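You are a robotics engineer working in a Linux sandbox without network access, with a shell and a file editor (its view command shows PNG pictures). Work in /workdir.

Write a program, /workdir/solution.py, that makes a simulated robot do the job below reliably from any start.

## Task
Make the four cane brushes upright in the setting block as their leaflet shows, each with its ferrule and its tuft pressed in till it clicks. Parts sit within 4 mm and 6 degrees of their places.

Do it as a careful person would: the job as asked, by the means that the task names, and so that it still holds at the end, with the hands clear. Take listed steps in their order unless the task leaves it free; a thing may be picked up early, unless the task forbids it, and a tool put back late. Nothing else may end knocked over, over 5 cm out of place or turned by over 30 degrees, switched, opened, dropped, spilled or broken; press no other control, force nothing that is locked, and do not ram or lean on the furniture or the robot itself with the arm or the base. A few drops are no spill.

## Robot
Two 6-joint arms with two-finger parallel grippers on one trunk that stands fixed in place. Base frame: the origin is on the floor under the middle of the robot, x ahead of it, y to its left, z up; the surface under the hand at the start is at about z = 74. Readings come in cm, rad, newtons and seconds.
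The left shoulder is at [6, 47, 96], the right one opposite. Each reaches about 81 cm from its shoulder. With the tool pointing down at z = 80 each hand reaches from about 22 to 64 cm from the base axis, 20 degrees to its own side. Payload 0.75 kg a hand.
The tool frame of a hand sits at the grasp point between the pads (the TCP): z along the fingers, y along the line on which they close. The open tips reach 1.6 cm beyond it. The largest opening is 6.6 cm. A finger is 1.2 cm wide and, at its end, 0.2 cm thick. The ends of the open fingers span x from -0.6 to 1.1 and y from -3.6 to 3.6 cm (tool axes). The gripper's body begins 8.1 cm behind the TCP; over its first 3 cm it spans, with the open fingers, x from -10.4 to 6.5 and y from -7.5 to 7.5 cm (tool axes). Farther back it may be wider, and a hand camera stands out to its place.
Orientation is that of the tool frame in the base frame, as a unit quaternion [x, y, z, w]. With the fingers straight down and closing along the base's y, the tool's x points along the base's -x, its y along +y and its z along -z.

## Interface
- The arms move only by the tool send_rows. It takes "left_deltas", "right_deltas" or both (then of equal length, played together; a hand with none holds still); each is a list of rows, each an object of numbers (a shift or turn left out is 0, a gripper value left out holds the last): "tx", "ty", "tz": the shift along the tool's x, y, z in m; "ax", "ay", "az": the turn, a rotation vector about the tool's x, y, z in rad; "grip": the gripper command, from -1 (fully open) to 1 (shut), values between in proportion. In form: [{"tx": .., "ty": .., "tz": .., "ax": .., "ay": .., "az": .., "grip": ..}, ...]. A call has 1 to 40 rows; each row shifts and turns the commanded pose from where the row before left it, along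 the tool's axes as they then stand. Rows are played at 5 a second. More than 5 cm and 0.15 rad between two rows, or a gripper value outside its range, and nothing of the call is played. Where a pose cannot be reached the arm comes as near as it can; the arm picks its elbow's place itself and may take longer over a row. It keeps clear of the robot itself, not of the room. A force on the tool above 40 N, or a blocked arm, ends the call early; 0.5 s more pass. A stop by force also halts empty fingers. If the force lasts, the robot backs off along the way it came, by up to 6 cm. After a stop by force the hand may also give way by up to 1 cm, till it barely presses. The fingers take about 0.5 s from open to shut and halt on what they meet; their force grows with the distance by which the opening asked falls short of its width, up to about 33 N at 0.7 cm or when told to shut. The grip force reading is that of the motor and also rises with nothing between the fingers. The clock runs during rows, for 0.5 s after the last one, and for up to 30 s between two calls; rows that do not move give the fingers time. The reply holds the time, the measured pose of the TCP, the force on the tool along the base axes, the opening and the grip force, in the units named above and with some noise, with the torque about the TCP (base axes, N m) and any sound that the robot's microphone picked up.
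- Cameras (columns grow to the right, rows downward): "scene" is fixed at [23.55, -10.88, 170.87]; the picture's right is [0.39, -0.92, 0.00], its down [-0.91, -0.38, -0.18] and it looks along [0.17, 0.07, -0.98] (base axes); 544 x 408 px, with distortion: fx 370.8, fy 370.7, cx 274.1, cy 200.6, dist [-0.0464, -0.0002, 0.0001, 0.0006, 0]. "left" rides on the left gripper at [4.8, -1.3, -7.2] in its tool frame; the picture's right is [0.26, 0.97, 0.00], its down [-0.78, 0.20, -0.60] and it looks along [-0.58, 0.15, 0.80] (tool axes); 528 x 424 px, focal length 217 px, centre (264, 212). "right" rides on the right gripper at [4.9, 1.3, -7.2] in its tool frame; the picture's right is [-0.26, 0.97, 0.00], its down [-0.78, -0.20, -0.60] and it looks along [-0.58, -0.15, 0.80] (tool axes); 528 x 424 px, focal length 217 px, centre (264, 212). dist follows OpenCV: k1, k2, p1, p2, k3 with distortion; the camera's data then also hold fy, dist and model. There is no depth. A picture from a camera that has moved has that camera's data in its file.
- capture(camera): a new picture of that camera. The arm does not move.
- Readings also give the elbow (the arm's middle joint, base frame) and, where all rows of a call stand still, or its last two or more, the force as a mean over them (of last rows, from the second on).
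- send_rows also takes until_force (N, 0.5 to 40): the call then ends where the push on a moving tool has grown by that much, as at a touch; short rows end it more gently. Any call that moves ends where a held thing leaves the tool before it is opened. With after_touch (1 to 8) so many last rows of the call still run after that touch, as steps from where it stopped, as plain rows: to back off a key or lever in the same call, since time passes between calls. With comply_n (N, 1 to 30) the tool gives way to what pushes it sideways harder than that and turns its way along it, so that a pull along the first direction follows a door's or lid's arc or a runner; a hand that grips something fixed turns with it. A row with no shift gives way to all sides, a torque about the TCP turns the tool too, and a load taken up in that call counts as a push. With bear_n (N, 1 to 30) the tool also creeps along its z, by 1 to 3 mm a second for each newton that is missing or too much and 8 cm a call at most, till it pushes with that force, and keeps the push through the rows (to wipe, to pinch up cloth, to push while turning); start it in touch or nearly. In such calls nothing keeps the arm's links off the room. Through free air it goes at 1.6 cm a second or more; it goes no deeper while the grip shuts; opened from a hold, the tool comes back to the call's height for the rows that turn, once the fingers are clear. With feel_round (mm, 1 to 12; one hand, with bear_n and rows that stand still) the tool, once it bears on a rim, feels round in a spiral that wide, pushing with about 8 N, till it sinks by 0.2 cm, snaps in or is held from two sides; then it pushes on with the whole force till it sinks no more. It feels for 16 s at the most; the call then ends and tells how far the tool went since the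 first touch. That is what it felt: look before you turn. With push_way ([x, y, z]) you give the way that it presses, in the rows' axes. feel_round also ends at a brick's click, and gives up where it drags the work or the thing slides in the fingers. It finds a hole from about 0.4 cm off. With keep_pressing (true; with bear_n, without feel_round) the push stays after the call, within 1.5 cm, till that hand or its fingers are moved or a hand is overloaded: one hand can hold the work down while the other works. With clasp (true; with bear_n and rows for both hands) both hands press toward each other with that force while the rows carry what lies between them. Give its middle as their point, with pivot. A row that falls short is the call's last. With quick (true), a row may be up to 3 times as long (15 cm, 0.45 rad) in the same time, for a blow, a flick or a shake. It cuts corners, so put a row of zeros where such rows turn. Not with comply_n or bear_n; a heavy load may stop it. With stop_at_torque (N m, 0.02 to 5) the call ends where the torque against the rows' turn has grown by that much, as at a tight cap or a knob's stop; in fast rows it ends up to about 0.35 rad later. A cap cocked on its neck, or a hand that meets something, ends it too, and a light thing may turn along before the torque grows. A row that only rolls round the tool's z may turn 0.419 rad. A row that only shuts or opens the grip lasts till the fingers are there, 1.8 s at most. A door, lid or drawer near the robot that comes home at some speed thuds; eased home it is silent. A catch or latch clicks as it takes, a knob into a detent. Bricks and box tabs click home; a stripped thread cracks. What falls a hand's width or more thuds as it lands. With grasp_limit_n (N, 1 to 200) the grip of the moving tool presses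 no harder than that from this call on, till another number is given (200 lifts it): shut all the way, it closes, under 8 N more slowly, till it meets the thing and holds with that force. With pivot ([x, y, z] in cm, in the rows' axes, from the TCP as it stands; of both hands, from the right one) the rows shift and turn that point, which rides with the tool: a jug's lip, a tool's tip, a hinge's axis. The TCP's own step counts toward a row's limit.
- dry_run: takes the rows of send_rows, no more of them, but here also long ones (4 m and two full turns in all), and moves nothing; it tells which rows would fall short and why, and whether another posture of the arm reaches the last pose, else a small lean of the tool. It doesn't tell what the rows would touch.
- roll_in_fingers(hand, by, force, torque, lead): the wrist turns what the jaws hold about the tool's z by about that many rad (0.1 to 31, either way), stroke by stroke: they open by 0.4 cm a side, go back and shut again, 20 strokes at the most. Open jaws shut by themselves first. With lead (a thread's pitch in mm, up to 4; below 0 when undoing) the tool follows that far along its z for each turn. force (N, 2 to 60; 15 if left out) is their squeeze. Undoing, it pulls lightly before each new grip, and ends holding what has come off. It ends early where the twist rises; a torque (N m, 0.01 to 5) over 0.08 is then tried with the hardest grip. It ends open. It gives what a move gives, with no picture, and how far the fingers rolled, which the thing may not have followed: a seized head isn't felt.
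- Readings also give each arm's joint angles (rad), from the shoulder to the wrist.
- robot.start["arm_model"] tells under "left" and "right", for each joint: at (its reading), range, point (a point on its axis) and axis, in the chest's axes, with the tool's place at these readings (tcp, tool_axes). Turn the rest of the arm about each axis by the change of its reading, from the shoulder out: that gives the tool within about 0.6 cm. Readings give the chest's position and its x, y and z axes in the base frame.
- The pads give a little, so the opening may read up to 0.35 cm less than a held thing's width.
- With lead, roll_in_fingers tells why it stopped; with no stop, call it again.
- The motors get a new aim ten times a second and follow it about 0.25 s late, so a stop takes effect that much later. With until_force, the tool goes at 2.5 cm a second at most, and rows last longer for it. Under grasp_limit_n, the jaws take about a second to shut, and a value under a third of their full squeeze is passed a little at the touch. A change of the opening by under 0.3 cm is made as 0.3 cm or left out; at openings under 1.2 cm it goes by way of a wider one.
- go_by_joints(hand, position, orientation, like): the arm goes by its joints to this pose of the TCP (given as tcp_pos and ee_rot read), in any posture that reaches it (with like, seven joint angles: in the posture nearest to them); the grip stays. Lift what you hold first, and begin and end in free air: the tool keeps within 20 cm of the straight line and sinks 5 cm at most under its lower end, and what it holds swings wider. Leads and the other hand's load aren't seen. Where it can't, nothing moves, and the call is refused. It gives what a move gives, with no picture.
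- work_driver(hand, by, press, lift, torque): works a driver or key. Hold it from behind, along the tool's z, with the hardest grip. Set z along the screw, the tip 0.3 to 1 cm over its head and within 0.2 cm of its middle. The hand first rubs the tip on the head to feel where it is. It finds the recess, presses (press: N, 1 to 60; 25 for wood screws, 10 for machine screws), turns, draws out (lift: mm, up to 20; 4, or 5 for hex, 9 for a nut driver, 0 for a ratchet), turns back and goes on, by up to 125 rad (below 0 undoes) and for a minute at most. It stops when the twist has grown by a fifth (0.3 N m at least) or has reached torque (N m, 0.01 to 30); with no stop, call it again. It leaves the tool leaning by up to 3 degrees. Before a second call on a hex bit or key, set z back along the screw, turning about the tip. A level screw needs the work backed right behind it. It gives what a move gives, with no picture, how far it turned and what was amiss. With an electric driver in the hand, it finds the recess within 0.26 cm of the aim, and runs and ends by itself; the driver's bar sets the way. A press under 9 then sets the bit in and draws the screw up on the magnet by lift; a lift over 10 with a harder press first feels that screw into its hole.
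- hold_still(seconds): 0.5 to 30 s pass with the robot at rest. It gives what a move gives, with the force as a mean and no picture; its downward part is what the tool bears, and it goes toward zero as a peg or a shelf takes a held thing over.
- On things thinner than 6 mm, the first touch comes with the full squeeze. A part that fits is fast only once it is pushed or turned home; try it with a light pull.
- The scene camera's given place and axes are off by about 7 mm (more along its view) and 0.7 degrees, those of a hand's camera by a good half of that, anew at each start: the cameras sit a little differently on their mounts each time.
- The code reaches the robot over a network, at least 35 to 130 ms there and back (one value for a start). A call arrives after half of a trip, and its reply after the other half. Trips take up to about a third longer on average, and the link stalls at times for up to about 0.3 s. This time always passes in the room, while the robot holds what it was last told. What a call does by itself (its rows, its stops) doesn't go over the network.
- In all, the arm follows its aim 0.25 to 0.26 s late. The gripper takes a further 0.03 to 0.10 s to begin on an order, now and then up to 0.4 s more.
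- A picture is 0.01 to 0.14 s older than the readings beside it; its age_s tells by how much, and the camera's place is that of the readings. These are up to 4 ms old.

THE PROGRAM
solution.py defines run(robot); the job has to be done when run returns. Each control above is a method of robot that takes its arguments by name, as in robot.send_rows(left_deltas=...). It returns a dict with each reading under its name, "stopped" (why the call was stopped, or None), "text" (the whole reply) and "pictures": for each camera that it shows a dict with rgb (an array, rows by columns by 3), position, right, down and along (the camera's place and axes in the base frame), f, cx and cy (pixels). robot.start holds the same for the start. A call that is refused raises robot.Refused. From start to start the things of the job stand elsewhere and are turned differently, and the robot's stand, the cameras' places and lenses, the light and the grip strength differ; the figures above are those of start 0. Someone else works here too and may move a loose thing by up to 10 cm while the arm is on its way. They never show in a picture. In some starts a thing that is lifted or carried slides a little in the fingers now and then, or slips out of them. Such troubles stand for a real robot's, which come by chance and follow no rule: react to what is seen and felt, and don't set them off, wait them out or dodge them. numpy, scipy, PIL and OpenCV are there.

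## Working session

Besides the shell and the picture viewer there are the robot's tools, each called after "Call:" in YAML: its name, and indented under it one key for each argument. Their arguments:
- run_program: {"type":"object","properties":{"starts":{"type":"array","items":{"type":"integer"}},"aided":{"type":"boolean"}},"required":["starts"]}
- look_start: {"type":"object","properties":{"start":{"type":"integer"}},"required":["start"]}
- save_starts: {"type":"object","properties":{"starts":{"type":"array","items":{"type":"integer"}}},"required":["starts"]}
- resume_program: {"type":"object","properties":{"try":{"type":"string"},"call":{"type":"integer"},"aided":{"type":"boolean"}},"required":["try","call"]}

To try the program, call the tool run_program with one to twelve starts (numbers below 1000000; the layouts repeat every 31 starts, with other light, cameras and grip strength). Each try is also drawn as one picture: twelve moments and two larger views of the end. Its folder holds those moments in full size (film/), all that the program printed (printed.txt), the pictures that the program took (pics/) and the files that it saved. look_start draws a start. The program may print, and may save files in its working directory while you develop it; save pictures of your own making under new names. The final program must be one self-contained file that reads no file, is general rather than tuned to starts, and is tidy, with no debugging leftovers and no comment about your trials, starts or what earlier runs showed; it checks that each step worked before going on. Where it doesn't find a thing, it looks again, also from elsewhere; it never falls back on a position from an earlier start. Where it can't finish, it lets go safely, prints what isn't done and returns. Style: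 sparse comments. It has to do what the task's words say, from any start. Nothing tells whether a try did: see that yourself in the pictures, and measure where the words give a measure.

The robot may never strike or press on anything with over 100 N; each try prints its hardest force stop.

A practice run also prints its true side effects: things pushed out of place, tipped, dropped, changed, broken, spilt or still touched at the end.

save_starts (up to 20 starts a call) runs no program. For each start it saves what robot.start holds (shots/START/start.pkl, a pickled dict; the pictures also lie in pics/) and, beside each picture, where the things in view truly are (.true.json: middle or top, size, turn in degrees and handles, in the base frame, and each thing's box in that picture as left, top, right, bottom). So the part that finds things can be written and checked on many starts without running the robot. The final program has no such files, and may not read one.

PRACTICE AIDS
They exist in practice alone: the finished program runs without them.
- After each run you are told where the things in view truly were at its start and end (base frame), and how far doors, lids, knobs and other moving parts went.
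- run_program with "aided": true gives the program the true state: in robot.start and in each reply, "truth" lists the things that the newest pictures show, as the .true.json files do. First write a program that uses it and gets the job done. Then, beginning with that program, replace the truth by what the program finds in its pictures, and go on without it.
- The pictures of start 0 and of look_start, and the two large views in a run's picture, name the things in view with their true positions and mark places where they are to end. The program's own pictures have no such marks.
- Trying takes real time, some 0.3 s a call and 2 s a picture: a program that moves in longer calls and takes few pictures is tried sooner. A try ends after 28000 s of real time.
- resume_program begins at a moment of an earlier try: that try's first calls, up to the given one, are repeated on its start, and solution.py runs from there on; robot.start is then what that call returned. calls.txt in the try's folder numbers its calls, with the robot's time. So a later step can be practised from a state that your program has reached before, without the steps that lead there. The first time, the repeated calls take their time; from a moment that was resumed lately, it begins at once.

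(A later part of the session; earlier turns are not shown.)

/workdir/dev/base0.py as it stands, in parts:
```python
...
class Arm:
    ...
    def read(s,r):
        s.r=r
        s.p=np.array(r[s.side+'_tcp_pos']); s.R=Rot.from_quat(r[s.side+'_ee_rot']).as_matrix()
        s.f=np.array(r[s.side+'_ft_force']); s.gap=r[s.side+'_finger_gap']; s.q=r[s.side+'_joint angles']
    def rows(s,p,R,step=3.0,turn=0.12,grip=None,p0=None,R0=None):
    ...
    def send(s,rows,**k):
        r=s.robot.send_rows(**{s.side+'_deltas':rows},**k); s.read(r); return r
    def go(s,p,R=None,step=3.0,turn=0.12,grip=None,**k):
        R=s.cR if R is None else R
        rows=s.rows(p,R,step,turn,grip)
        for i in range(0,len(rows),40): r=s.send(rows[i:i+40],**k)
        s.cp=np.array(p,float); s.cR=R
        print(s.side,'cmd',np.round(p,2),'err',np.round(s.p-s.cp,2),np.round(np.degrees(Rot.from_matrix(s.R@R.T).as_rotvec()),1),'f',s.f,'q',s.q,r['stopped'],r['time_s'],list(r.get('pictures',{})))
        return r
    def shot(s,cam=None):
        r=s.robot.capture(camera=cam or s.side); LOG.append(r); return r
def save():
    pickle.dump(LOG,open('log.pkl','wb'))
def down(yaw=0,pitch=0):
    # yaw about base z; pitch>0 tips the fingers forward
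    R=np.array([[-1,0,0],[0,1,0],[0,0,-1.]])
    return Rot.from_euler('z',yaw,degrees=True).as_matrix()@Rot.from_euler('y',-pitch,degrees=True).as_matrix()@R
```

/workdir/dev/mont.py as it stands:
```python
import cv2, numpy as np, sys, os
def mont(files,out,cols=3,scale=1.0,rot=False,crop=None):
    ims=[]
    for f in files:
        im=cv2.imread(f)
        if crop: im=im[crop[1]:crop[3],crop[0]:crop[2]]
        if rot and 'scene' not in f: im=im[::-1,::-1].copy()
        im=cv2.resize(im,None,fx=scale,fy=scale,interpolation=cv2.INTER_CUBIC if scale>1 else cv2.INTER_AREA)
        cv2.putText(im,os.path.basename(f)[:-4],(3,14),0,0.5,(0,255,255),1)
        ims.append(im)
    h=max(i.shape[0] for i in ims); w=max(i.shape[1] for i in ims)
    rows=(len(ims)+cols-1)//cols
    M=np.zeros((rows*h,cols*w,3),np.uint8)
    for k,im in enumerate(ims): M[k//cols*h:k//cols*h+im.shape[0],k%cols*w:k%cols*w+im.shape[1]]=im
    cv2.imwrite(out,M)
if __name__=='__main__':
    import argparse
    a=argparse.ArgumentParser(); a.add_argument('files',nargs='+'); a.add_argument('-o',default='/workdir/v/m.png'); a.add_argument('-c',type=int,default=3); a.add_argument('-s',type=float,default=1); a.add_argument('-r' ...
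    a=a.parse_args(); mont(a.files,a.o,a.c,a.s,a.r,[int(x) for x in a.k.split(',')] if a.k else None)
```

View /workdir/v/m.png

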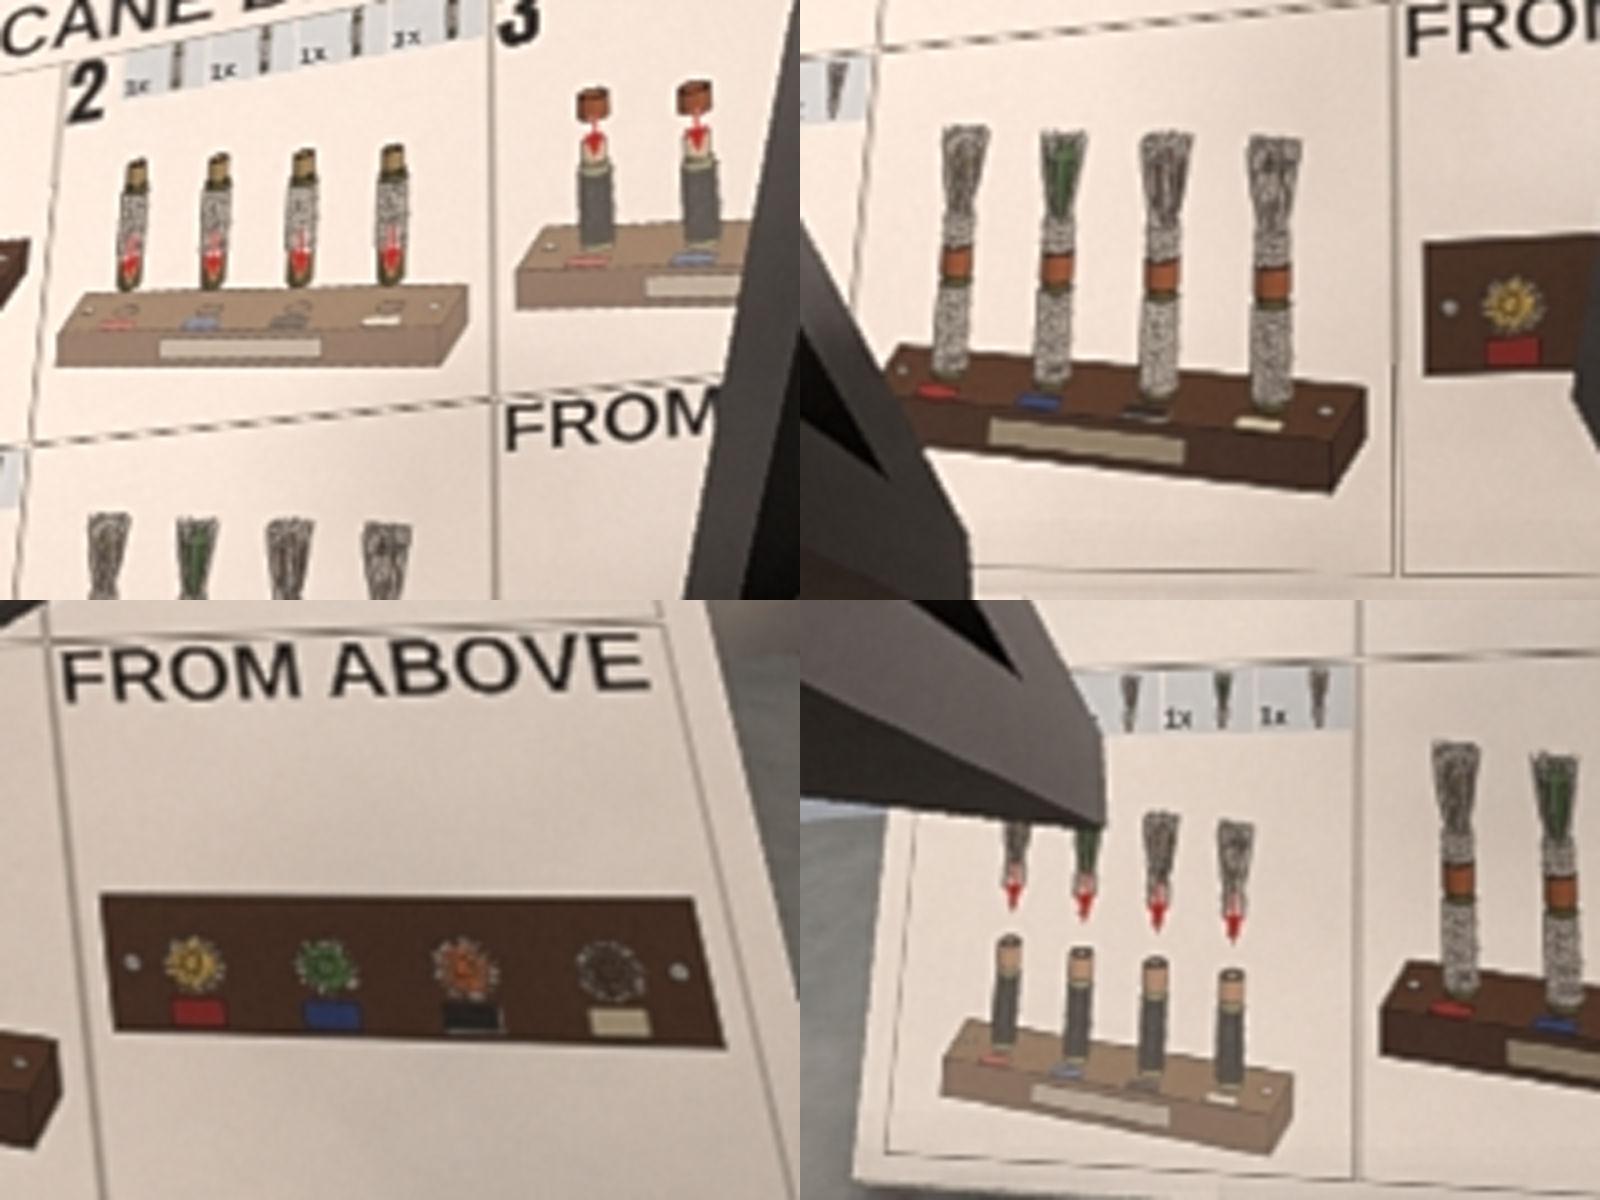

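```bash
cd /workdir; cat > dev/rect.py <<'EOF'
import pickle,cv2,numpy as np
def proj(c,P):
    d=np.asarray(P,float)-c['position']; z=d@c['along']; x=d@c['right']/z; y=d@c['down']/z
    if 'dist' in c:
        k1,k2,p1,p2,k3=c['dist']; r=x*x+y*y; g=1+k1*r+k2*r*r+k3*r**3
        x,y=x*g+2*p1*x*y+p2*(r+2*x*x),y*g+p1*(r+2*y*y)+2*p2*x*y
    return np.stack([c['cx']+c['f']*x,c['cy']+c.get('fy',c['f'])*y],-1)
def rect(c,z,x0,x1,y0,y1,s):
    X,Y=np.meshgrid(np.arange(x1,x0,-1/s),np.arange(y1,y0,-1/s),indexing='ij')
    uv=proj(c,np.stack([X,Y,np.full_like(X,z)],-1)).astype(np.float32)
    return cv2.remap(c['rgb'],uv[...,0],uv[...,1],cv2.INTER_CUBIC)
if __name__=='__main__':
    ims=[]
    for s in range(31):
        c=pickle.load(open(f'shots/{s}/start.pkl','rb'))['pictures']['scene']
        im=rect(c,76,30,80,-45,30,4.2)[...,::-1].copy()
        for x in range(30,80,10): cv2.line(im,(0,int((80-x)*4.2)),(6,int((80-x)*4.2)),(0,255,255))
        for y in range(-40,30,10): cv2.line(im,(int((30-y)*4.2),0),(int((30-y)*4.2),6),(0,255,255))
        cv2.putText(im,str(s),(3,200),0,0.6,(0,255,255),2); ims.append(im)
    ims+= [ims[0]*0]*4
    cv2.imwrite('v/m.png',np.vstack([np.hstack(ims[i*5:i*5+5]) for i in range(7)]))
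EOF
python3 dev/rect.py
```

```text
(no output)
```

View /workdir/v/m.png

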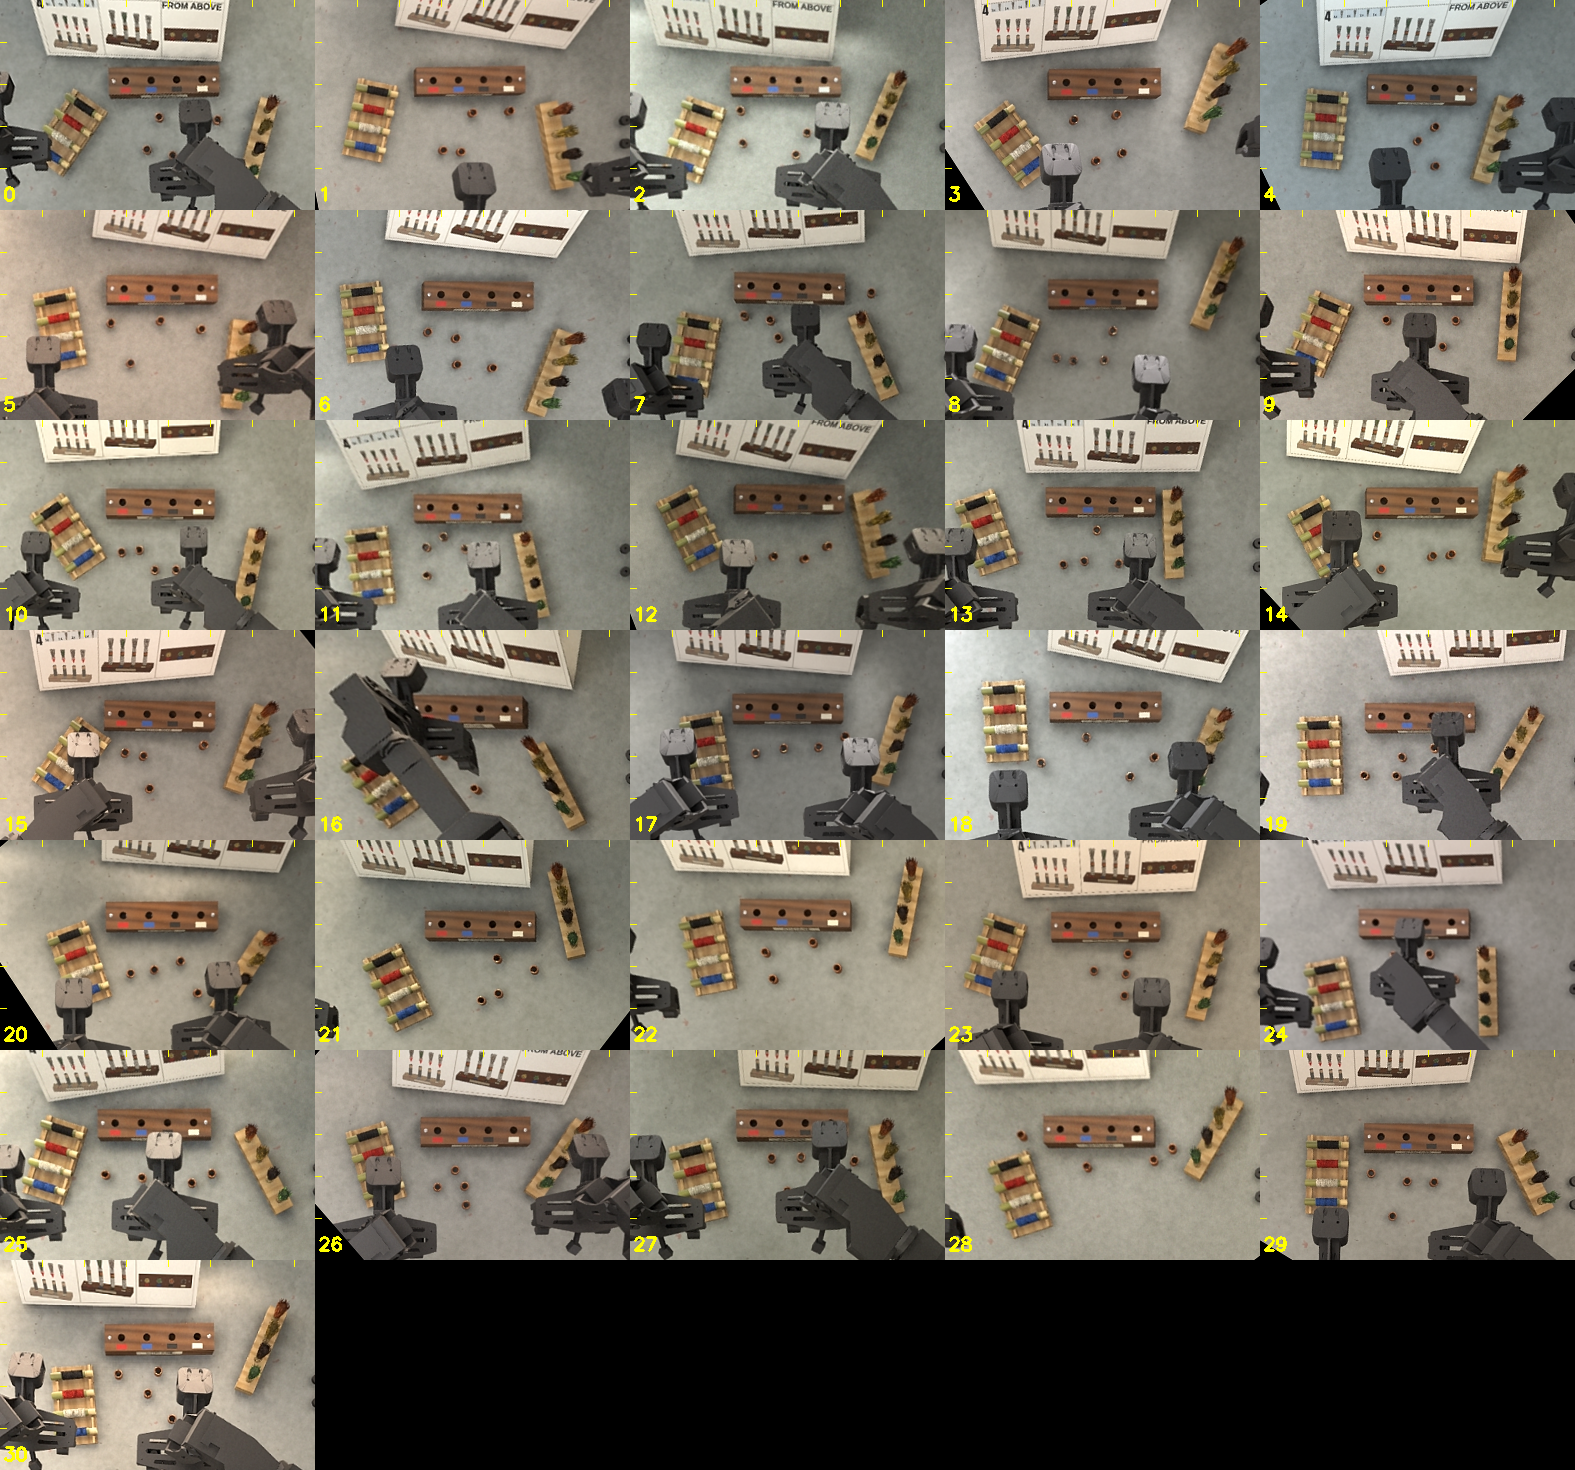

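```bash
cd /workdir; cat > dev/leaf.py <<'EOF'
import sys; sys.path.insert(0,'dev')
from rect import *
ims=[]
for s in range(31):
    c=pickle.load(open(f'shots/{s}/start.pkl','rb'))['pictures']['scene']
    im=rect(c,76,68,82,-26,-4,12)[...,::-1].copy()
    im=np.clip(im.astype(float)*1.6,0,255).astype(np.uint8)
    cv2.putText(im,str(s),(3,160),0,0.6,(255,0,0),2); ims.append(im)
ims+= [ims[0]*0]*5
cv2.imwrite('v/m.png',np.vstack([np.hstack(ims[i*6:i*6+6]) for i in range(6)]))
EOF
python3 dev/leaf.py
cat > dev/kin.py <<'EOF'
import numpy as np
from scipy.spatial.transform import Rotation as Rot
class Kin:
    def __init__(s,m,chest=(0,0,96.)):
        k=[0,1,3,4,5,6]
        s.at=np.array(m['at'])[k]; s.pt=np.array(m['point'])[k]+chest; s.ax=np.array(m['axis'])[k]; s.ax/=np.linalg.norm(s.ax,axis=1)[:,None]
        s.lim=np.array(m['range'])[k]; s.tcp=np.array(m['tcp'])+chest
        s.R0=Rot.from_matrix(np.array(m['tool_axes']).T).as_matrix()
    def fk(s,q,full=False):
        R=np.eye(3); t=np.zeros(3); P=[]; A=[]
        for i in range(6):
            P.append(R@s.pt[i]+t); A.append(R@s.ax[i])
            Q=Rot.from_rotvec(s.ax[i]*(q[i]-s.at[i])).as_matrix()
            t=R@(s.pt[i]-Q@s.pt[i])+t; R=R@Q
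        p=R@s.tcp+t; R=R@s.R0
        if not full: return p,R
        P=np.array(P); A=np.array(A)
        return p,R,np.vstack([np.cross(A,p-P).T,A.T]),P
    def ik(s,p,R,q):
        q=np.array(q,float)
        for i in range(60):
            p1,R1,J,_=s.fk(q,True)
            e=np.r_[p-p1,20*Rot.from_matrix(R@R1.T).as_rotvec()]
            if np.abs(e).max()<1e-4: break
            J[3:]*=20
            d=J.T@np.linalg.solve(J@J.T+(0.01+0.01*min(e@e,100))*np.eye(6),e)
            q=np.clip(q+d*min(1,0.3/np.abs(d).max()),s.lim[:,0],s.lim[:,1])
        return q,np.linalg.norm(e)
EOF
python3 - <<'EOF'
import sys; sys.path.insert(0,'/workdir/dev')
from kin import *; from base0 import down
import pickle
np.set_printoptions(precision=3,suppress=True,linewidth=150)
st=pickle.load(open('/workdir/shots/1/start.pkl','rb'))
K=Kin(st['arm_model']['right'])
print(K.fk([0.695, 0.759, 0.852, -0.278, 1.096, 0.59]), down(10,30))
for y in [0.5,-5.5,-11.5,-17.5]:
  for z in [82,88,93]:
    out=[]
    for th in [0,20,30,40,45,50,60,70]:
        yaw=np.degrees(np.arctan2(y+47,55))
        q,e=K.ik(np.array([61,y,z]),down(yaw,th),[0.6,0.7,1,0,1,0])
        out.append(f'{th}:'+(f'{q[2]:.2f}/{q[4]:.2f}' if e<0.01 else '--'))
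    print(y,z,out)
EOF
```

```text
(array([ 57.808, -10.149,  95.025]), array([[-0.859, -0.175,  0.481],
       [-0.154,  0.984,  0.083],
       [-0.488, -0.003, -0.873]])) [[-0.853 -0.174  0.492]
 [-0.15   0.985  0.087]
 [-0.5    0.    -0.866]]
0.5 82 ['0:--', '20:--', '30:--', '40:0.51/0.74', '45:0.72/0.53', '50:0.85/0.35', '60:1.02/0.04', '70:1.11/-0.24']
0.5 88 ['0:--', '20:--', '30:--', '40:0.40/0.89', '45:0.67/0.65', '50:0.83/0.46', '60:1.03/0.14', '70:1.14/-0.15']
0.5 93 ['0:--', '20:--', '30:--', '40:--', '45:0.56/0.79', '50:0.76/0.59', '60:0.99/0.25', '70:1.13/-0.05']
-5.5 82 ['0:--', '20:--', '30:0.65/0.87', '40:0.97/0.50', '45:1.08/0.34', '50:1.16/0.19', '60:1.29/-0.11', '70:1.36/-0.38']
-5.5 88 ['0:--', '20:--', '30:0.55/1.03', '40:0.93/0.63', '45:1.05/0.47', '50:1.15/0.31', '60:1.30/0.01', '70:1.39/-0.28']
-5.5 93 ['0:--', '20:--', '30:--', '40:0.85/0.76', '45:0.99/0.59', '50:1.10/0.42', '60:1.27/0.12', '70:1.38/-0.17']
-11.5 82 ['0:--', '20:0.68/1.06', '30:1.01/0.69', '40:1.23/0.38', '45:1.32/0.22', '50:1.39/0.07', '60:1.49/-0.21', '70:1.55/-0.49']
-11.5 88 ['0:--', '20:0.55/1.22', '30:0.96/0.83', '40:1.20/0.50', '45:1.29/0.35', '50:1.37/0.20', '60:1.50/-0.09', '70:1.58/-0.37']
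-11.5 93 ['0:--', '20:--', '30:0.86/0.97', '40:1.13/0.63', '45:1.24/0.47', '50:1.33/0.32', '60:1.47/0.02', '70:1.57/-0.26']
-17.5 82 ['0:--', '20:1.00/0.90', '30:1.24/0.58', '40:1.42/0.28', '45:1.49/0.13', '50:1.55/-0.01', '60:1.65/-0.30', '70:1.70/-0.57']
-17.5 88 ['0:--', '20:0.92/1.05', '30:1.19/0.72', '40:1.39/0.42', '45:1.47/0.27', '50:1.54/0.12', '60:1.66/-0.17', '70:1.73/-0.45']
-17.5 93 ['0:--', '20:0.81/1.19', '30:1.11/0.85', '40:1.33/0.54', '45:1.42/0.39', '50:1.50/0.25', '60:1.63/-0.05', '70:1.72/-0.33']
```

View /workdir/v/m.png

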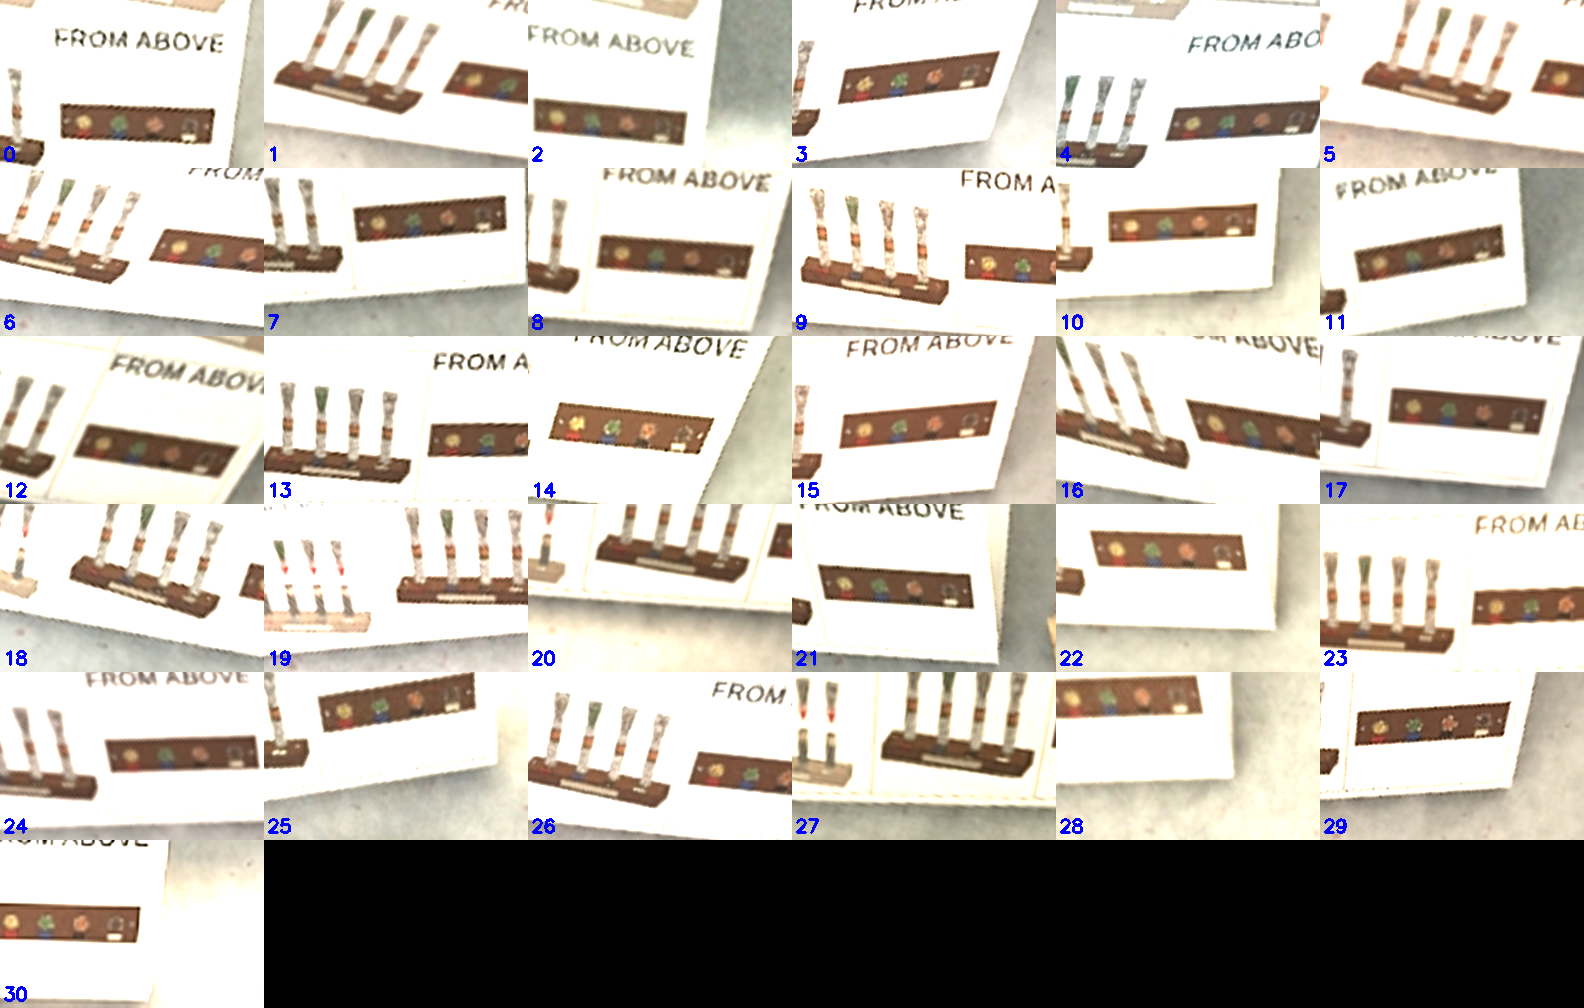

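```bash
cd /workdir; cat dev/base0.py > solution.py; cat >> solution.py <<'EOF'
def run(robot):
    L=Arm(robot,'left'); R=Arm(robot,'right')
    D=[]
    L.go([30,40,100],down(0))
    R.go([50,-15,100],down(38,20))
    p0=np.array([60,-5.5,85.]); R0=down(37,40)
    R.go(p0+[0,0,8],R0)
    def step(p,pic=False,**k):
        r=R.send(R.rows(p,R0,**k)); R.cp=np.array(p); R.cR=R0
        c=robot.capture(camera='right') if pic else None
        D.append((R.cp.copy(),R0,r,c))
    step(p0,True)
    print(R.r['text'])
    r=robot.hold_still(seconds=2); R.read(r); print(r['text'])
    print(robot.dry_run(right_deltas=[{'tz':0.01}]))
    print(robot.dry_run(right_deltas=[{'tz':0.2}]))
    u=R0[:,1]; w=np.cross(u,[0,0,1])
    for ax in (np.array([0,0,1.]),u,w):
        for i,s in enumerate(list(range(1,8))+list(range(6,-8,-1))+list(range(-6,1))):
            step(p0+ax*s*0.2,i%3==0)
    for g in (-0.5,0,0.3,0.5,0.7,1,-1):
        r=R.send([{'grip':g}]); print(g,R.gap,r['right_gripper_force'],r['time_s']); R.shot()
    pickle.dump(D,open('D.pkl','wb'))
    R.go([55,-12,90],down(30,0)); R.shot()
    R.go([58,-17,84],down(20,15)); R.shot()
    R.go([55,-8,84],down(0,20)); R.shot()
    R.go([55,-8,92],down(0,20)); R.shot()
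    save()
EOF
```

```text
(no output)
```

Call:
run_program:
  starts: [6]
  aided: true

```text
start 6: the program ran to its end; ended at 97 s after 144 calls; force stops 0; side effects: none; picture: runs/005_start6/film.png
truly, at the start (base frame, cm): red-bound cane middle [57.0, 19.3, 75.5], turned -173.0 degrees; copper ferrule middle [52.1, 3.7, 74.9], turned -123.0 degrees; blue-bound cane middle [47.9, 18.3, 75.5], turned -173.0 degrees; copper ferrule middle [50.6, -3.1, 74.9], turned -70.0 degrees; black-bound cane middle [61.6, 19.9, 75.5], turned -173.0 degrees; copper ferrule middle [43.5, -11.9, 74.9], turned -94.0 degrees; white-bound cane middle [52.4, 18.8, 75.5], turned -173.0 degrees; copper ferrule middle [44.2, -3.4, 74.9], turned -84.0 degrees; flax tuft middle [44.8, -26.5, 79.0], turned -110.0 degrees; iris leaf tuft middle [35.1, -22.9, 79.0], turned -110.0 degrees; pine needle tuft middle [49.7, -28.3, 79.0], turned -110.0 degrees; coconut fibre tuft middle [39.9, -24.7, 79.0], turned -110.0 degrees; cane rest middle [54.5, 19.1, 74.6], turned -83.0 degrees; tuft holder middle [42.4, -25.6, 75.1], turned -110.0 degrees
truly, at the end (base frame, cm): red-bound cane middle [57.0, 19.3, 75.5], turned -173.0 degrees; copper ferrule middle [52.1, 3.7, 74.9], turned -123.0 degrees; blue-bound cane middle [47.9, 18.3, 75.5], turned -173.0 degrees; copper ferrule middle [50.6, -3.1, 74.9], turned -70.0 degrees; black-bound cane middle [61.6, 19.9, 75.5], turned -173.0 degrees; copper ferrule middle [43.5, -11.9, 74.9], turned -94.0 degrees; white-bound cane middle [52.4, 18.8, 75.5], turned -173.0 degrees; copper ferrule middle [44.2, -3.4, 74.9], turned -84.0 degrees; iris leaf tuft middle [35.1, -22.9, 79.0], turned -110.0 degrees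; coconut fibre tuft middle [39.9, -24.7, 79.0], turned -110.0 degrees; tuft holder middle [42.4, -25.6, 75.1], turned -110.0 degrees; cane brush leaflet middle [82.2, -7.8, 87.3], turned -96.0 degrees; cane rest middle [54.5, 19.1, 74.6], turned -83.0 degrees; black thumb nut middle [50.8, -46.1, 74.8], turned -90.0 degrees; black thumb nut middle [45.2, -46.1, 74.8], turned -90.0 degrees
r ferrule', 'centre': [50.6, -3.1, 74.9], 'size': [1.9, 1.9, 1.8], 'yaw': -70.0, 'tilt': 0, 'foot_top_z': [74.0, 75.8]}, {'name': 'black-bound cane', 'centre': [61.6, 19.9, 75.5], 'size': [1.9, 1.9, 10.2], 'yaw': -173.0, 'tilt': 90, 'foot_top_z': [74.3, 76.7]}, {'name': 'copper ferrule', 'centre': [43.5, -11.9, 74.9], 'size': [1.9, 1.9, 1.8], 'yaw': -94.0, 'tilt': 0, 'foot_top_z': [74.0, 75.8]}, {'name': 'white-bound cane', 'centre': [52.4, 18.8, 75.5], 'size': [1.9, 1.9, 10.2], 'yaw': -173.0, 'tilt': 90, 'foot_top_z': [74.3, 76.7]}, {'name': 'copper ferrule', 'centre': [44.2, -3.4, 74.9], 'size': [1.9, 1.9, 1.8], 'yaw': -84.0, 'tilt': 0, 'foot_top_z': [74.0, 75.8]}, {'name': 'flax tuft', 'centre': [44.8, -26.5, 79.0], 'size': [2.8, 2.8, 8.5], 'yaw': -110.0, 'tilt': 0, 'foot_top_z': [74.8, 83.3]}, {'name': 'iris leaf tuft', 'centre': [35.1, -22.9, 79.0], 'size': [2.8, 2.8, 8.5], 'yaw': -110.0, 'tilt': 0, 'foot_top_z': [74.8, 83.3]}, {'name': 'pine needle tuft', 'centre': [49.7, -28.3, 79.0], 'size': [2.8, 2.8, 8.5], 'yaw': -110.0, 'tilt': 0, 'foot_top_z': [74.8, 83.3]}, {'name': 'coconut fibre tuft', 'centre': [39.9, -24.7, 79.0], 'size': [2.8, 2.8, 8.5], 'yaw': -110.0, 'tilt': 0, 'foot_top_z': [74.8, 83.3]}, {'name': 'cane brush leaflet', 'centre': [82.2, -7.8, 87.3], 'size': [42.0, 19.3, 26.5], 'yaw': -96.0, 'tilt': 0, 'foot_top_z': [74.0, 100.5]}, {'name': 'cane rest', 'centre': [54.5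, 19.1, 74.6], 'size': [10.0, 19.0, 1.2], 'yaw': -83.0, 'tilt': 0, 'foot_top_z': [74.0, 75.2]}, {'name': 'tuft holder', 'centre': [42.4, -25.6, 75.1], 'size': [4.4, 21.0, 2.2], 'yaw': -110.0, 'tilt': 0, 'foot_top_z': [74.0, 76.2]}, {'name': 'black thumb nut', 'centre': [50.8, -46.1, 74.8], 'size': [2.4, 2.4, 1.6], 'yaw': -90.0, 'tilt': 0, 'foot_top_z': [74.0, 75.6]}], 'pictures': {}}
-0.5 5.0 0.2 83.3
0 3.3 0.0 84.4
0.3 2.3 0.0 85.5
0.5 1.7 0.0 86.7
0.7 1.0 0.1 87.6
1 0.0 26.0 88.7
-1 6.6 0.0 90.0
right cmd [ 55 -12  90] err [ 0.44  1.32 -1.41] [ 3.7 -4.9  1.6] f [-8.6 -6.   1.8] q [0.632, 1.124, 0.0, 0.283, 0.003, 1.628, 0.079] None 92.0 []
right cmd [ 58 -17  84] err [ 1.3   1.81 -2.38] [ 3.7 -4.3  1.2] f [16.3 10.  -5. ] q [0.546, 0.88, 0.0, 1.038, -0.037, 0.871, 0.199] None 93.6 []
right cmd [55 -8 84] err [ 0.82  1.58 -0.64] [ 4.1 -5.   1.7] f [-13.1 -12.8   0.9] q [0.756, 0.946, 0.0, 0.871, -0.286, 0.965, 0.859] None 95.1 []
right cmd [55 -8 92] err [ 0.18  0.82 -2.67] [ 3.  -4.   0.9] f [-0.4  0.9 -5.6] q [0.756, 0.862, 0.0, 0.824, -0.267, 1.121, 0.824] None 96.4 []
```

```bash
cd /workdir; grep -v "^{'stopped" runs/005_start6/printed.txt | cut -c1-250 | grep -v "^left\|chest" | head -40; grep "^{'stopped" runs/005_start6/printed.txt | cut -c1-500; python3 - <<'EOF'
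import sys; sys.path.insert(0,'/workdir/dev')
from kin import *
import pickle
np.set_printoptions(precision=3,suppress=True,linewidth=180)
st=pickle.load(open('/workdir/shots/6/start.pkl','rb'))
K=Kin(st['arm_model']['right'])
D=pickle.load(open('runs/005_start6/D.pkl','rb'))
for cp,R0,r,c in D[:58]:
    q=np.array(r['right_joint angles'])[[0,1,3,4,5,6]]
    qc,_=K.ik(cp,R0,q)
    print(np.round(cp,1),np.round(np.array(r['right_tcp_pos'])-cp,2),(q*1000).astype(int),np.round((qc-q)*1000).astype(int),r['right_ft_force'])
EOF
```

```text
right cmd [ 50 -15 100] err [-0.12 -0.16 -0.17] [-0.2  1.  -0.3] f [-10.2  -8.4  -2.7] q [0.621, 0.424, 0.0, 1.222, 0.021, 1.164, -0.042] None 4.6 []
right cmd [60.  -5.5 93. ] err [-0.09 -0.18 -0.3 ] [-0.6  1.3 -0.1] f [-13.5 -10.8  -1.1] q [0.654, 0.805, 0.0, 0.908, -0.003, 0.754, 0.012] None 6.4 []
time_s: 7.7
right_tcp_pos: [60.25, -5.39, 85.47]
right_ee_rot: [-0.296, 0.891, 0.112, 0.324]
right_ft_force: [2.3, 1.0, 2.8]
right_torque: [-0.1, 0.05, 0.04]
right_finger_gap: 6.6
right_gripper_force: 0.1
right_joint angles: [0.654, 0.89, 0.0, 1.004, -0.005, 0.548, 0.016]
right_elbow: [27.48, -30.51, 110.28]
right joints allow a turn about the tool's z of: [2.967, -2.967]
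time_s: 10.4
right_tcp_pos: [60.21, -5.41, 85.21]
right_ee_rot: [-0.297, 0.892, 0.111, 0.323]
right_ft_force: [-2.0, -1.6, 3.6]
right_mean force: [-1.23, -1.7, 3.08]
right_torque: [-0.07, 0.01, 0.06]
right_finger_gap: 6.6
right_gripper_force: 0.1
right_joint angles: [0.656, 0.892, 0.0, 1.005, -0.005, 0.548, 0.016]
right_elbow: [27.51, -30.49, 110.21]
-0.5 5.0 0.2 83.3
0 3.3 0.0 84.4
0.3 2.3 0.0 85.5
0.5 1.7 0.0 86.7
0.7 1.0 0.1 87.6
1 0.0 26.0 88.7
-1 6.6 0.0 90.0
right cmd [ 55 -12  90] err [ 0.44  1.32 -1.41] [ 3.7 -4.9  1.6] f [-8.6 -6.   1.8] q [0.632, 1.124, 0.0, 0.283, 0.003, 1.628, 0.079] None 92.0 []
right cmd [ 58 -17  84] err [ 1.3   1.81 -2.38] [ 3.7 -4.3  1.2] f [16.3 10.  -5. ] q [0.546, 0.88, 0.0, 1.038, -0.037, 0.871, 0.199] None 93.6 []
right cmd [55 -8 84] err [ 0.82  1.58 -0.64] [ 4.1 -5.   1.7] f [-13.1 -12.8   0.9] q [0.756, 0.946, 0.0, 0.871, -0.286, 0.965, 0.859] None 95.1 []
right cmd [55 -8 92] err [ 0.18  0.82 -2.67] [ 3.  -4.   0.9] f [-0.4  0.9 -5.6] q [0.756, 0.862, 0.0, 0.824, -0.267, 1.121, 0.824] None 96.4 []
{'stopped': None, 'text': 'every row is in reach', 'every row is in reach': '', 'truth': [{'name': 'red-bound cane', 'centre': [57.0, 19.3, 75.5], 'size': [1.9, 1.9, 10.2], 'yaw': -173.0, 'tilt': 90, 'foot_top_z': [74.3, 76.7]}, {'name': 'copper ferrule', 'centre': [52.1, 3.7, 74.9], 'size': [1.9, 1.9, 1.8], 'yaw': -123.0, 'tilt': 0, 'foot_top_z': [74.0, 75.8]}, {'name': 'blue-bound cane', 'centre': [47.9, 18.3, 75.5], 'size': [1.9, 1.9, 10.2], 'yaw': -173.0, 'tilt': 90, 'foot_top_z': [74.3, 76.
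{'stopped': None, 'text': 'right hand would fall short: row 1 (row 1: joint 2 at its end (1 is at the shoulder); short by 13.2 cm and 0.0 rad; no clear posture reaches the last pose from here)', 'right hand would fall short': 'row 1 (row 1: joint 2 at its end (1 is at the shoulder); short by 13.2 cm and 0.0 rad; no clear posture reaches the last pose from here)', 'truth': [{'name': 'red-bound cane', 'centre': [57.0, 19.3, 75.5], 'size': [1.9, 1.9, 10.2], 'yaw': -173.0, 'tilt': 90, 'foot_top_z': 
[60.  -5.5 85. ] [0.25 0.11 0.47] [ 654  890 1004   -5  548   16] [  3  -4  22 -10 -16   5] [2.3, 1.0, 2.8]
[60.  -5.5 85.2] [ 0.2   0.09 -0.01] [ 656  894 1004   -5  548   16] [  1 -11  20 -10 -12   5] [-0.2, -0.6, 1.6]
[60.  -5.5 85.4] [ 0.11  0.07 -0.27] [ 656  894 1004   -5  553   16] [  1 -13  19 -10 -13   5] [0.4, -0.7, 0.9]
[60.  -5.5 85.6] [ 0.06  0.04 -0.51] [ 656  894 1004   -5  555   16] [  1 -16  17 -10 -10   4] [-1.5, -1.7, -0.6]
[60.  -5.5 85.8] [ 0.05  0.   -0.77] [ 656  894 1004   -5  560   16] [  1 -19  16  -9 -11   4] [2.7, 2.3, -0.5]
[60.  -5.5 86. ] [ 0.03  0.   -0.98] [ 656  894 1004   -5  560   16] [  1 -22  14  -9  -7   4] [8.5, 5.8, -1.6]
[60.  -5.5 86.2] [-0.06 -0.04 -1.21] [ 656  892 1004   -5  564   16] [  1 -23  12  -9  -6   4] [9.4, 6.5, -3.4]
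[60.  -5.5 86.4] [-0.12 -0.1  -1.5 ] [ 656  892 1004   -5  571   16] [  1 -26  11  -9  -9   4] [7.3, 3.7, -3.4]
[60.  -5.5 86.2] [-0.12 -0.1  -1.28] [ 656  892 1004   -5  571   17] [  1 -23  12  -9 -13   3] [5.2, 1.9, -2.4]
[60.  -5.5 86. ] [-0.07 -0.02 -1.03] [ 656  892 1004   -5  565   17] [  1 -20  14  -9 -12   3] [7.4, 5.0, -1.8]
[60.  -5.5 85.8] [-0.03  0.   -0.76] [ 656  892 1006   -5  562   17] [  1 -17  14  -9 -13   3] [9.0, 6.5, -0.5]
[60.  -5.5 85.6] [-0.01  0.02 -0.53] [ 656  892 1006   -5  559   17] [  1 -14  15 -10 -14   3] [3.4, 3.2, 1.5]
[60.  -5.5 85.4] [ 0.04  0.07 -0.3 ] [ 656  892 1006   -5  553   17] [  1 -11  17 -10 -13   4] [7.2, 4.1, 1.3]
[60.  -5.5 85.2] [ 0.05  0.08 -0.1 ] [ 656  892 1008   -5  552   17] [  1  -9  16 -10 -16   4] [2.9, 1.2, 1.7]
[60.  -5.5 85. ] [0.1  0.14 0.13] [ 656  892 1008   -5  546   17] [  1  -6  17 -10 -14   4] [3.8, 3.7, 2.3]
[60.  -5.5 84.8] [0.09 0.14 0.22] [ 656  892 1012   -5  541   17] [  1  -3  15 -10 -13   4] [4.1, 1.3, 2.7]
[60.  -5.5 84.6] [0.1  0.15 0.37] [ 656  892 1014   -5  536   17] [  1   0  15 -10 -13   4] [2.4, 1.7, 4.4]
[60.  -5.5 84.4] [0.13 0.15 0.46] [ 656  895 1016   -5  532   17] [  1   0  14 -10 -13   4] [2.7, 0.5, 3.5]
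[60.  -5.5 84.2] [0.11 0.14 0.4 ] [ 656  899 1016   -5  527   17] [  1   0  15 -10 -12   4] [0.6, -0.3, 3.3]
[60.  -5.5 84. ] [0.13 0.17 0.48] [ 656  901 1016   -5  524   17] [  1   1  16 -10 -13   4] [2.6, 1.5, 3.1]
[60.  -5.5 83.8] [0.1  0.16 0.48] [ 656  904 1018   -5  518   17] [  1   1  14 -11 -11   5] [2.7, 1.4, 3.0]
[60.  -5.5 83.6] [0.09 0.16 0.49] [ 656  906 1020   -5  515   17] [  1   2  13 -11 -12   5] [1.5, 1.2, 2.8]
[60.  -5.5 83.8] [0.06 0.13 0.2 ] [ 656  906 1022   -5  515   17] [  1  -1  10 -11  -8   5] [2.1, 1.2, 2.6]
[60.  -5.5 84. ] [-0.01  0.08 -0.06] [ 656  906 1022   -5  518   17] [  1  -4   9 -10  -7   4] [-3.4, -2.2, 2.4]
[60.  -5.5 84.2] [-0.03  0.07 -0.29] [ 656  906 1022   -5  520   17] [  1  -7   8 -10  -5   4] [2.5, 2.0, 0.5]
[60.  -5.5 84.4] [-0.12  0.02 -0.56] [ 656  906 1025   -5  527   17] [  1 -11   5 -10  -8   4] [-5.0, -2.9, -0.5]
[60.  -5.5 84.6] [-0.16 -0.01 -0.8 ] [ 658  906 1022   -5  531   17] [ -1 -14   6 -10  -8   4] [-2.6, -2.2, -0.6]
[60.  -5.5 84.8] [-0.24 -0.06 -1.06] [ 658  906 1022   -5  538   17] [ -1 -17   4 -10 -10   4] [-2.9, -3.0, -0.8]
[60.  -5.5 85. ] [-0.26 -0.07 -1.26] [ 658  906 1022   -5  539   17] [ -1 -20   3 -10  -7   4] [-0.7, 0.6, -2.3]
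[59.9 -5.3 85. ] [-0.14 -0.24 -1.25] [ 658  906 1020   -7  541   19] [  3 -20   5 -12  -9   9] [3.6, 1.4, -3.0]
[59.8 -5.2 85. ] [-0.09 -0.28 -1.25] [ 660  906 1020   -9  541   24] [  5 -19   5 -15  -9  10] [0.0, -0.7, -1.3]
[59.6 -5.  85. ] [-0.17 -0.24 -1.24] [ 665  906 1020  -14  543   31] [  3 -19   4 -15 -10  10] [-4.2, -4.0, -1.9]
[59.5 -4.9 85. ] [-0.2  -0.22 -1.22] [ 670  906 1020  -21  543   40] [  2 -19   4 -12 -10   8] [-2.4, -2.9, -2.0]
[59.4 -4.7 85. ] [-0.13 -0.24 -1.22] [ 672  906 1020  -24  543   47] [  3 -19   4 -14 -10   7] [1.5, 0.7, -2.1]
[59.3 -4.5 85. ] [-0.16 -0.17 -1.17] [ 677  906 1020  -31  543   56] [  2 -18   3 -11  -9   5] [2.2, 1.2, -1.8]
[59.2 -4.4 85. ] [-0.11 -0.24 -1.17] [ 679  906 1020  -35  543   59] [  4 -18   2 -12  -9   9] [-2.3, -2.5, -1.3]
[59.3 -4.5 85. ] [-0.23 -0.07 -1.16] [ 679  904 1018  -35  543   59] [  0 -16   5  -7  -9   2] [-3.6, -3.7, -0.9]
[59.4 -4.7 85. ] [-0.38  0.13 -1.14] [ 679  904 1018  -30  543   59] [ -4 -17   6  -8 -10  -5] [-4.3, -1.3, -2.1]
[59.5 -4.9 85. ] [-0.5   0.28 -1.13] [ 679  904 1018  -26  543   52] [ -7 -17   6  -7 -10  -4] [-4.5, -1.8, -2.4]
[59.6 -5.  85. ] [-0.48  0.24 -1.1 ] [ 675  904 1018  -21  543   47] [ -7 -17   6  -8 -10  -6] [-3.6, -3.0, -1.8]
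[59.8 -5.2 85. ] [-0.48  0.26 -1.09] [ 670  904 1018  -16  545   40] [ -5 -17   7  -8 -13  -6] [-4.5, -2.5, -2.5]
[59.9 -5.3 85. ] [-0.49  0.26 -1.06] [ 667  904 1018  -10  545   33] [ -6 -18   7  -9 -13  -5] [-4.5, -2.2, -0.7]
[60.  -5.5 85. ] [-0.48  0.28 -1.05] [ 663  904 1018   -7  545   26] [ -6 -18   7  -8 -13  -5] [-2.8, -1.2, 0.1]
[60.1 -5.7 85. ] [-0.47  0.25 -1.06] [ 660  904 1018   -2  545   19] [ -6 -18   8  -8 -13  -5] [-4.1, -2.7, -1.5]
[60.2 -5.8 85. ] [-0.43  0.26 -1.03] [ 656  904 1018    2  545   12] [ -6 -18   8  -8 -13  -5] [-4.7, -3.1, -0.4]
[60.4 -6.  85. ] [-0.44  0.28 -1.02] [ 653  904 1018    7  545    5] [ -6 -18   9  -8 -13  -4] [-6.9, -3.6, -1.3]
[60.5 -6.1 85. ] [-0.42  0.32 -0.98] [ 649  904 1018   12  543   -2] [ -6 -18   8  -9 -11  -4] [1.1, 2.8, -1.3]
[60.6 -6.3 85. ] [-0.45  0.35 -0.97] [ 646  904 1018   16  543   -7] [ -7 -18   8  -8 -11  -6] [-2.2, 0.1, -0.8]
[60.7 -6.5 85. ] [-0.42  0.31 -0.96] [ 642  904 1018   21  543  -16] [ -6 -18   8  -8 -11  -3] [1.4, 2.8, -0.9]
[60.8 -6.6 85. ] [-0.45  0.37 -0.94] [ 639  904 1018   24  543  -21] [ -7 -18   8  -7 -11  -5] [-2.5, -0.3, -0.7]
[60.7 -6.5 85. ] [-0.32  0.21 -0.93] [ 639  904 1018   24  543  -19] [ -3 -18   8 -11 -11   0] [6.7, 5.8, -1.3]
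[60.6 -6.3 85. ] [-0.18  0.02 -0.92] [ 639  904 1018   21  543  -19] [  0 -18   8 -13 -11   6] [8.1, 5.0, 0.0]
[60.5 -6.1 85. ] [-0.05 -0.15 -0.92] [ 639  902 1018   17  543  -14] [  4 -16   8 -14 -11   8] [8.8, 4.6, -1.2]
[60.4 -6.  85. ] [-0.04 -0.18 -0.93] [ 642  902 1018   12  543   -9] [  5 -16   9 -13 -11  10] [0.6, -0.8, -1.5]
[60.2 -5.8 85. ] [-0.05 -0.18 -0.91] [ 646  902 1018    9  543   -2] [  4 -16   8 -15 -11   9] [0.7, -0.2, -2.0]
[60.1 -5.7 85. ] [-0.03 -0.18 -0.92] [ 649  902 1018    3  543    7] [  5 -16   8 -13 -11   7] [0.4, -0.7, -0.5]
[60.  -5.5 85. ] [-0.06 -0.15 -0.92] [ 654  902 1018   -3  543   14] [  3 -16   8 -12 -11   7] [-3.8, -4.1, -0.2]
[60.2 -5.4 85. ] [-0.17 -0.21 -0.74] [ 654  902 1012   -3  548   14] [  3  -7  -2 -12  -8   7] [-9.3, -9.0, -0.1]
```

```bash
cd /workdir/runs/005_start6/pics; ls *.png | tr '\n' ' '; python3 /workdir/dev/mont.py -r $(ls *_right.png | sed -n '2p') $(ls *_right.png | tail -9 | sed -n '1p;2p;4p;5p;6p;7p;8p;9p')
```

```text
000_left.png 000_right.png 000_scene.png 006_right.png 011_right.png 016_right.png 020_right.png 025_right.png 029_right.png 034_right.png 039_right.png 043_right.png 048_right.png 052_right.png 054_right.png 059_right.png 063_right.png 068_right.png 072_right.png 077_right.png 081_right.png 086_right.png 090_right.png 095_right.png 097_right.png 101_right.png 106_right.png 110_right.png 115_right.png 119_right.png 124_right.png 128_right.png 133_right.png 137_right.png 140_right.png 142_right.png 144_right.png 146_right.png 148_right.png 151_right.png 153_right.png 155_right.png 157_right.png 160_right.png 162_right.png 
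```

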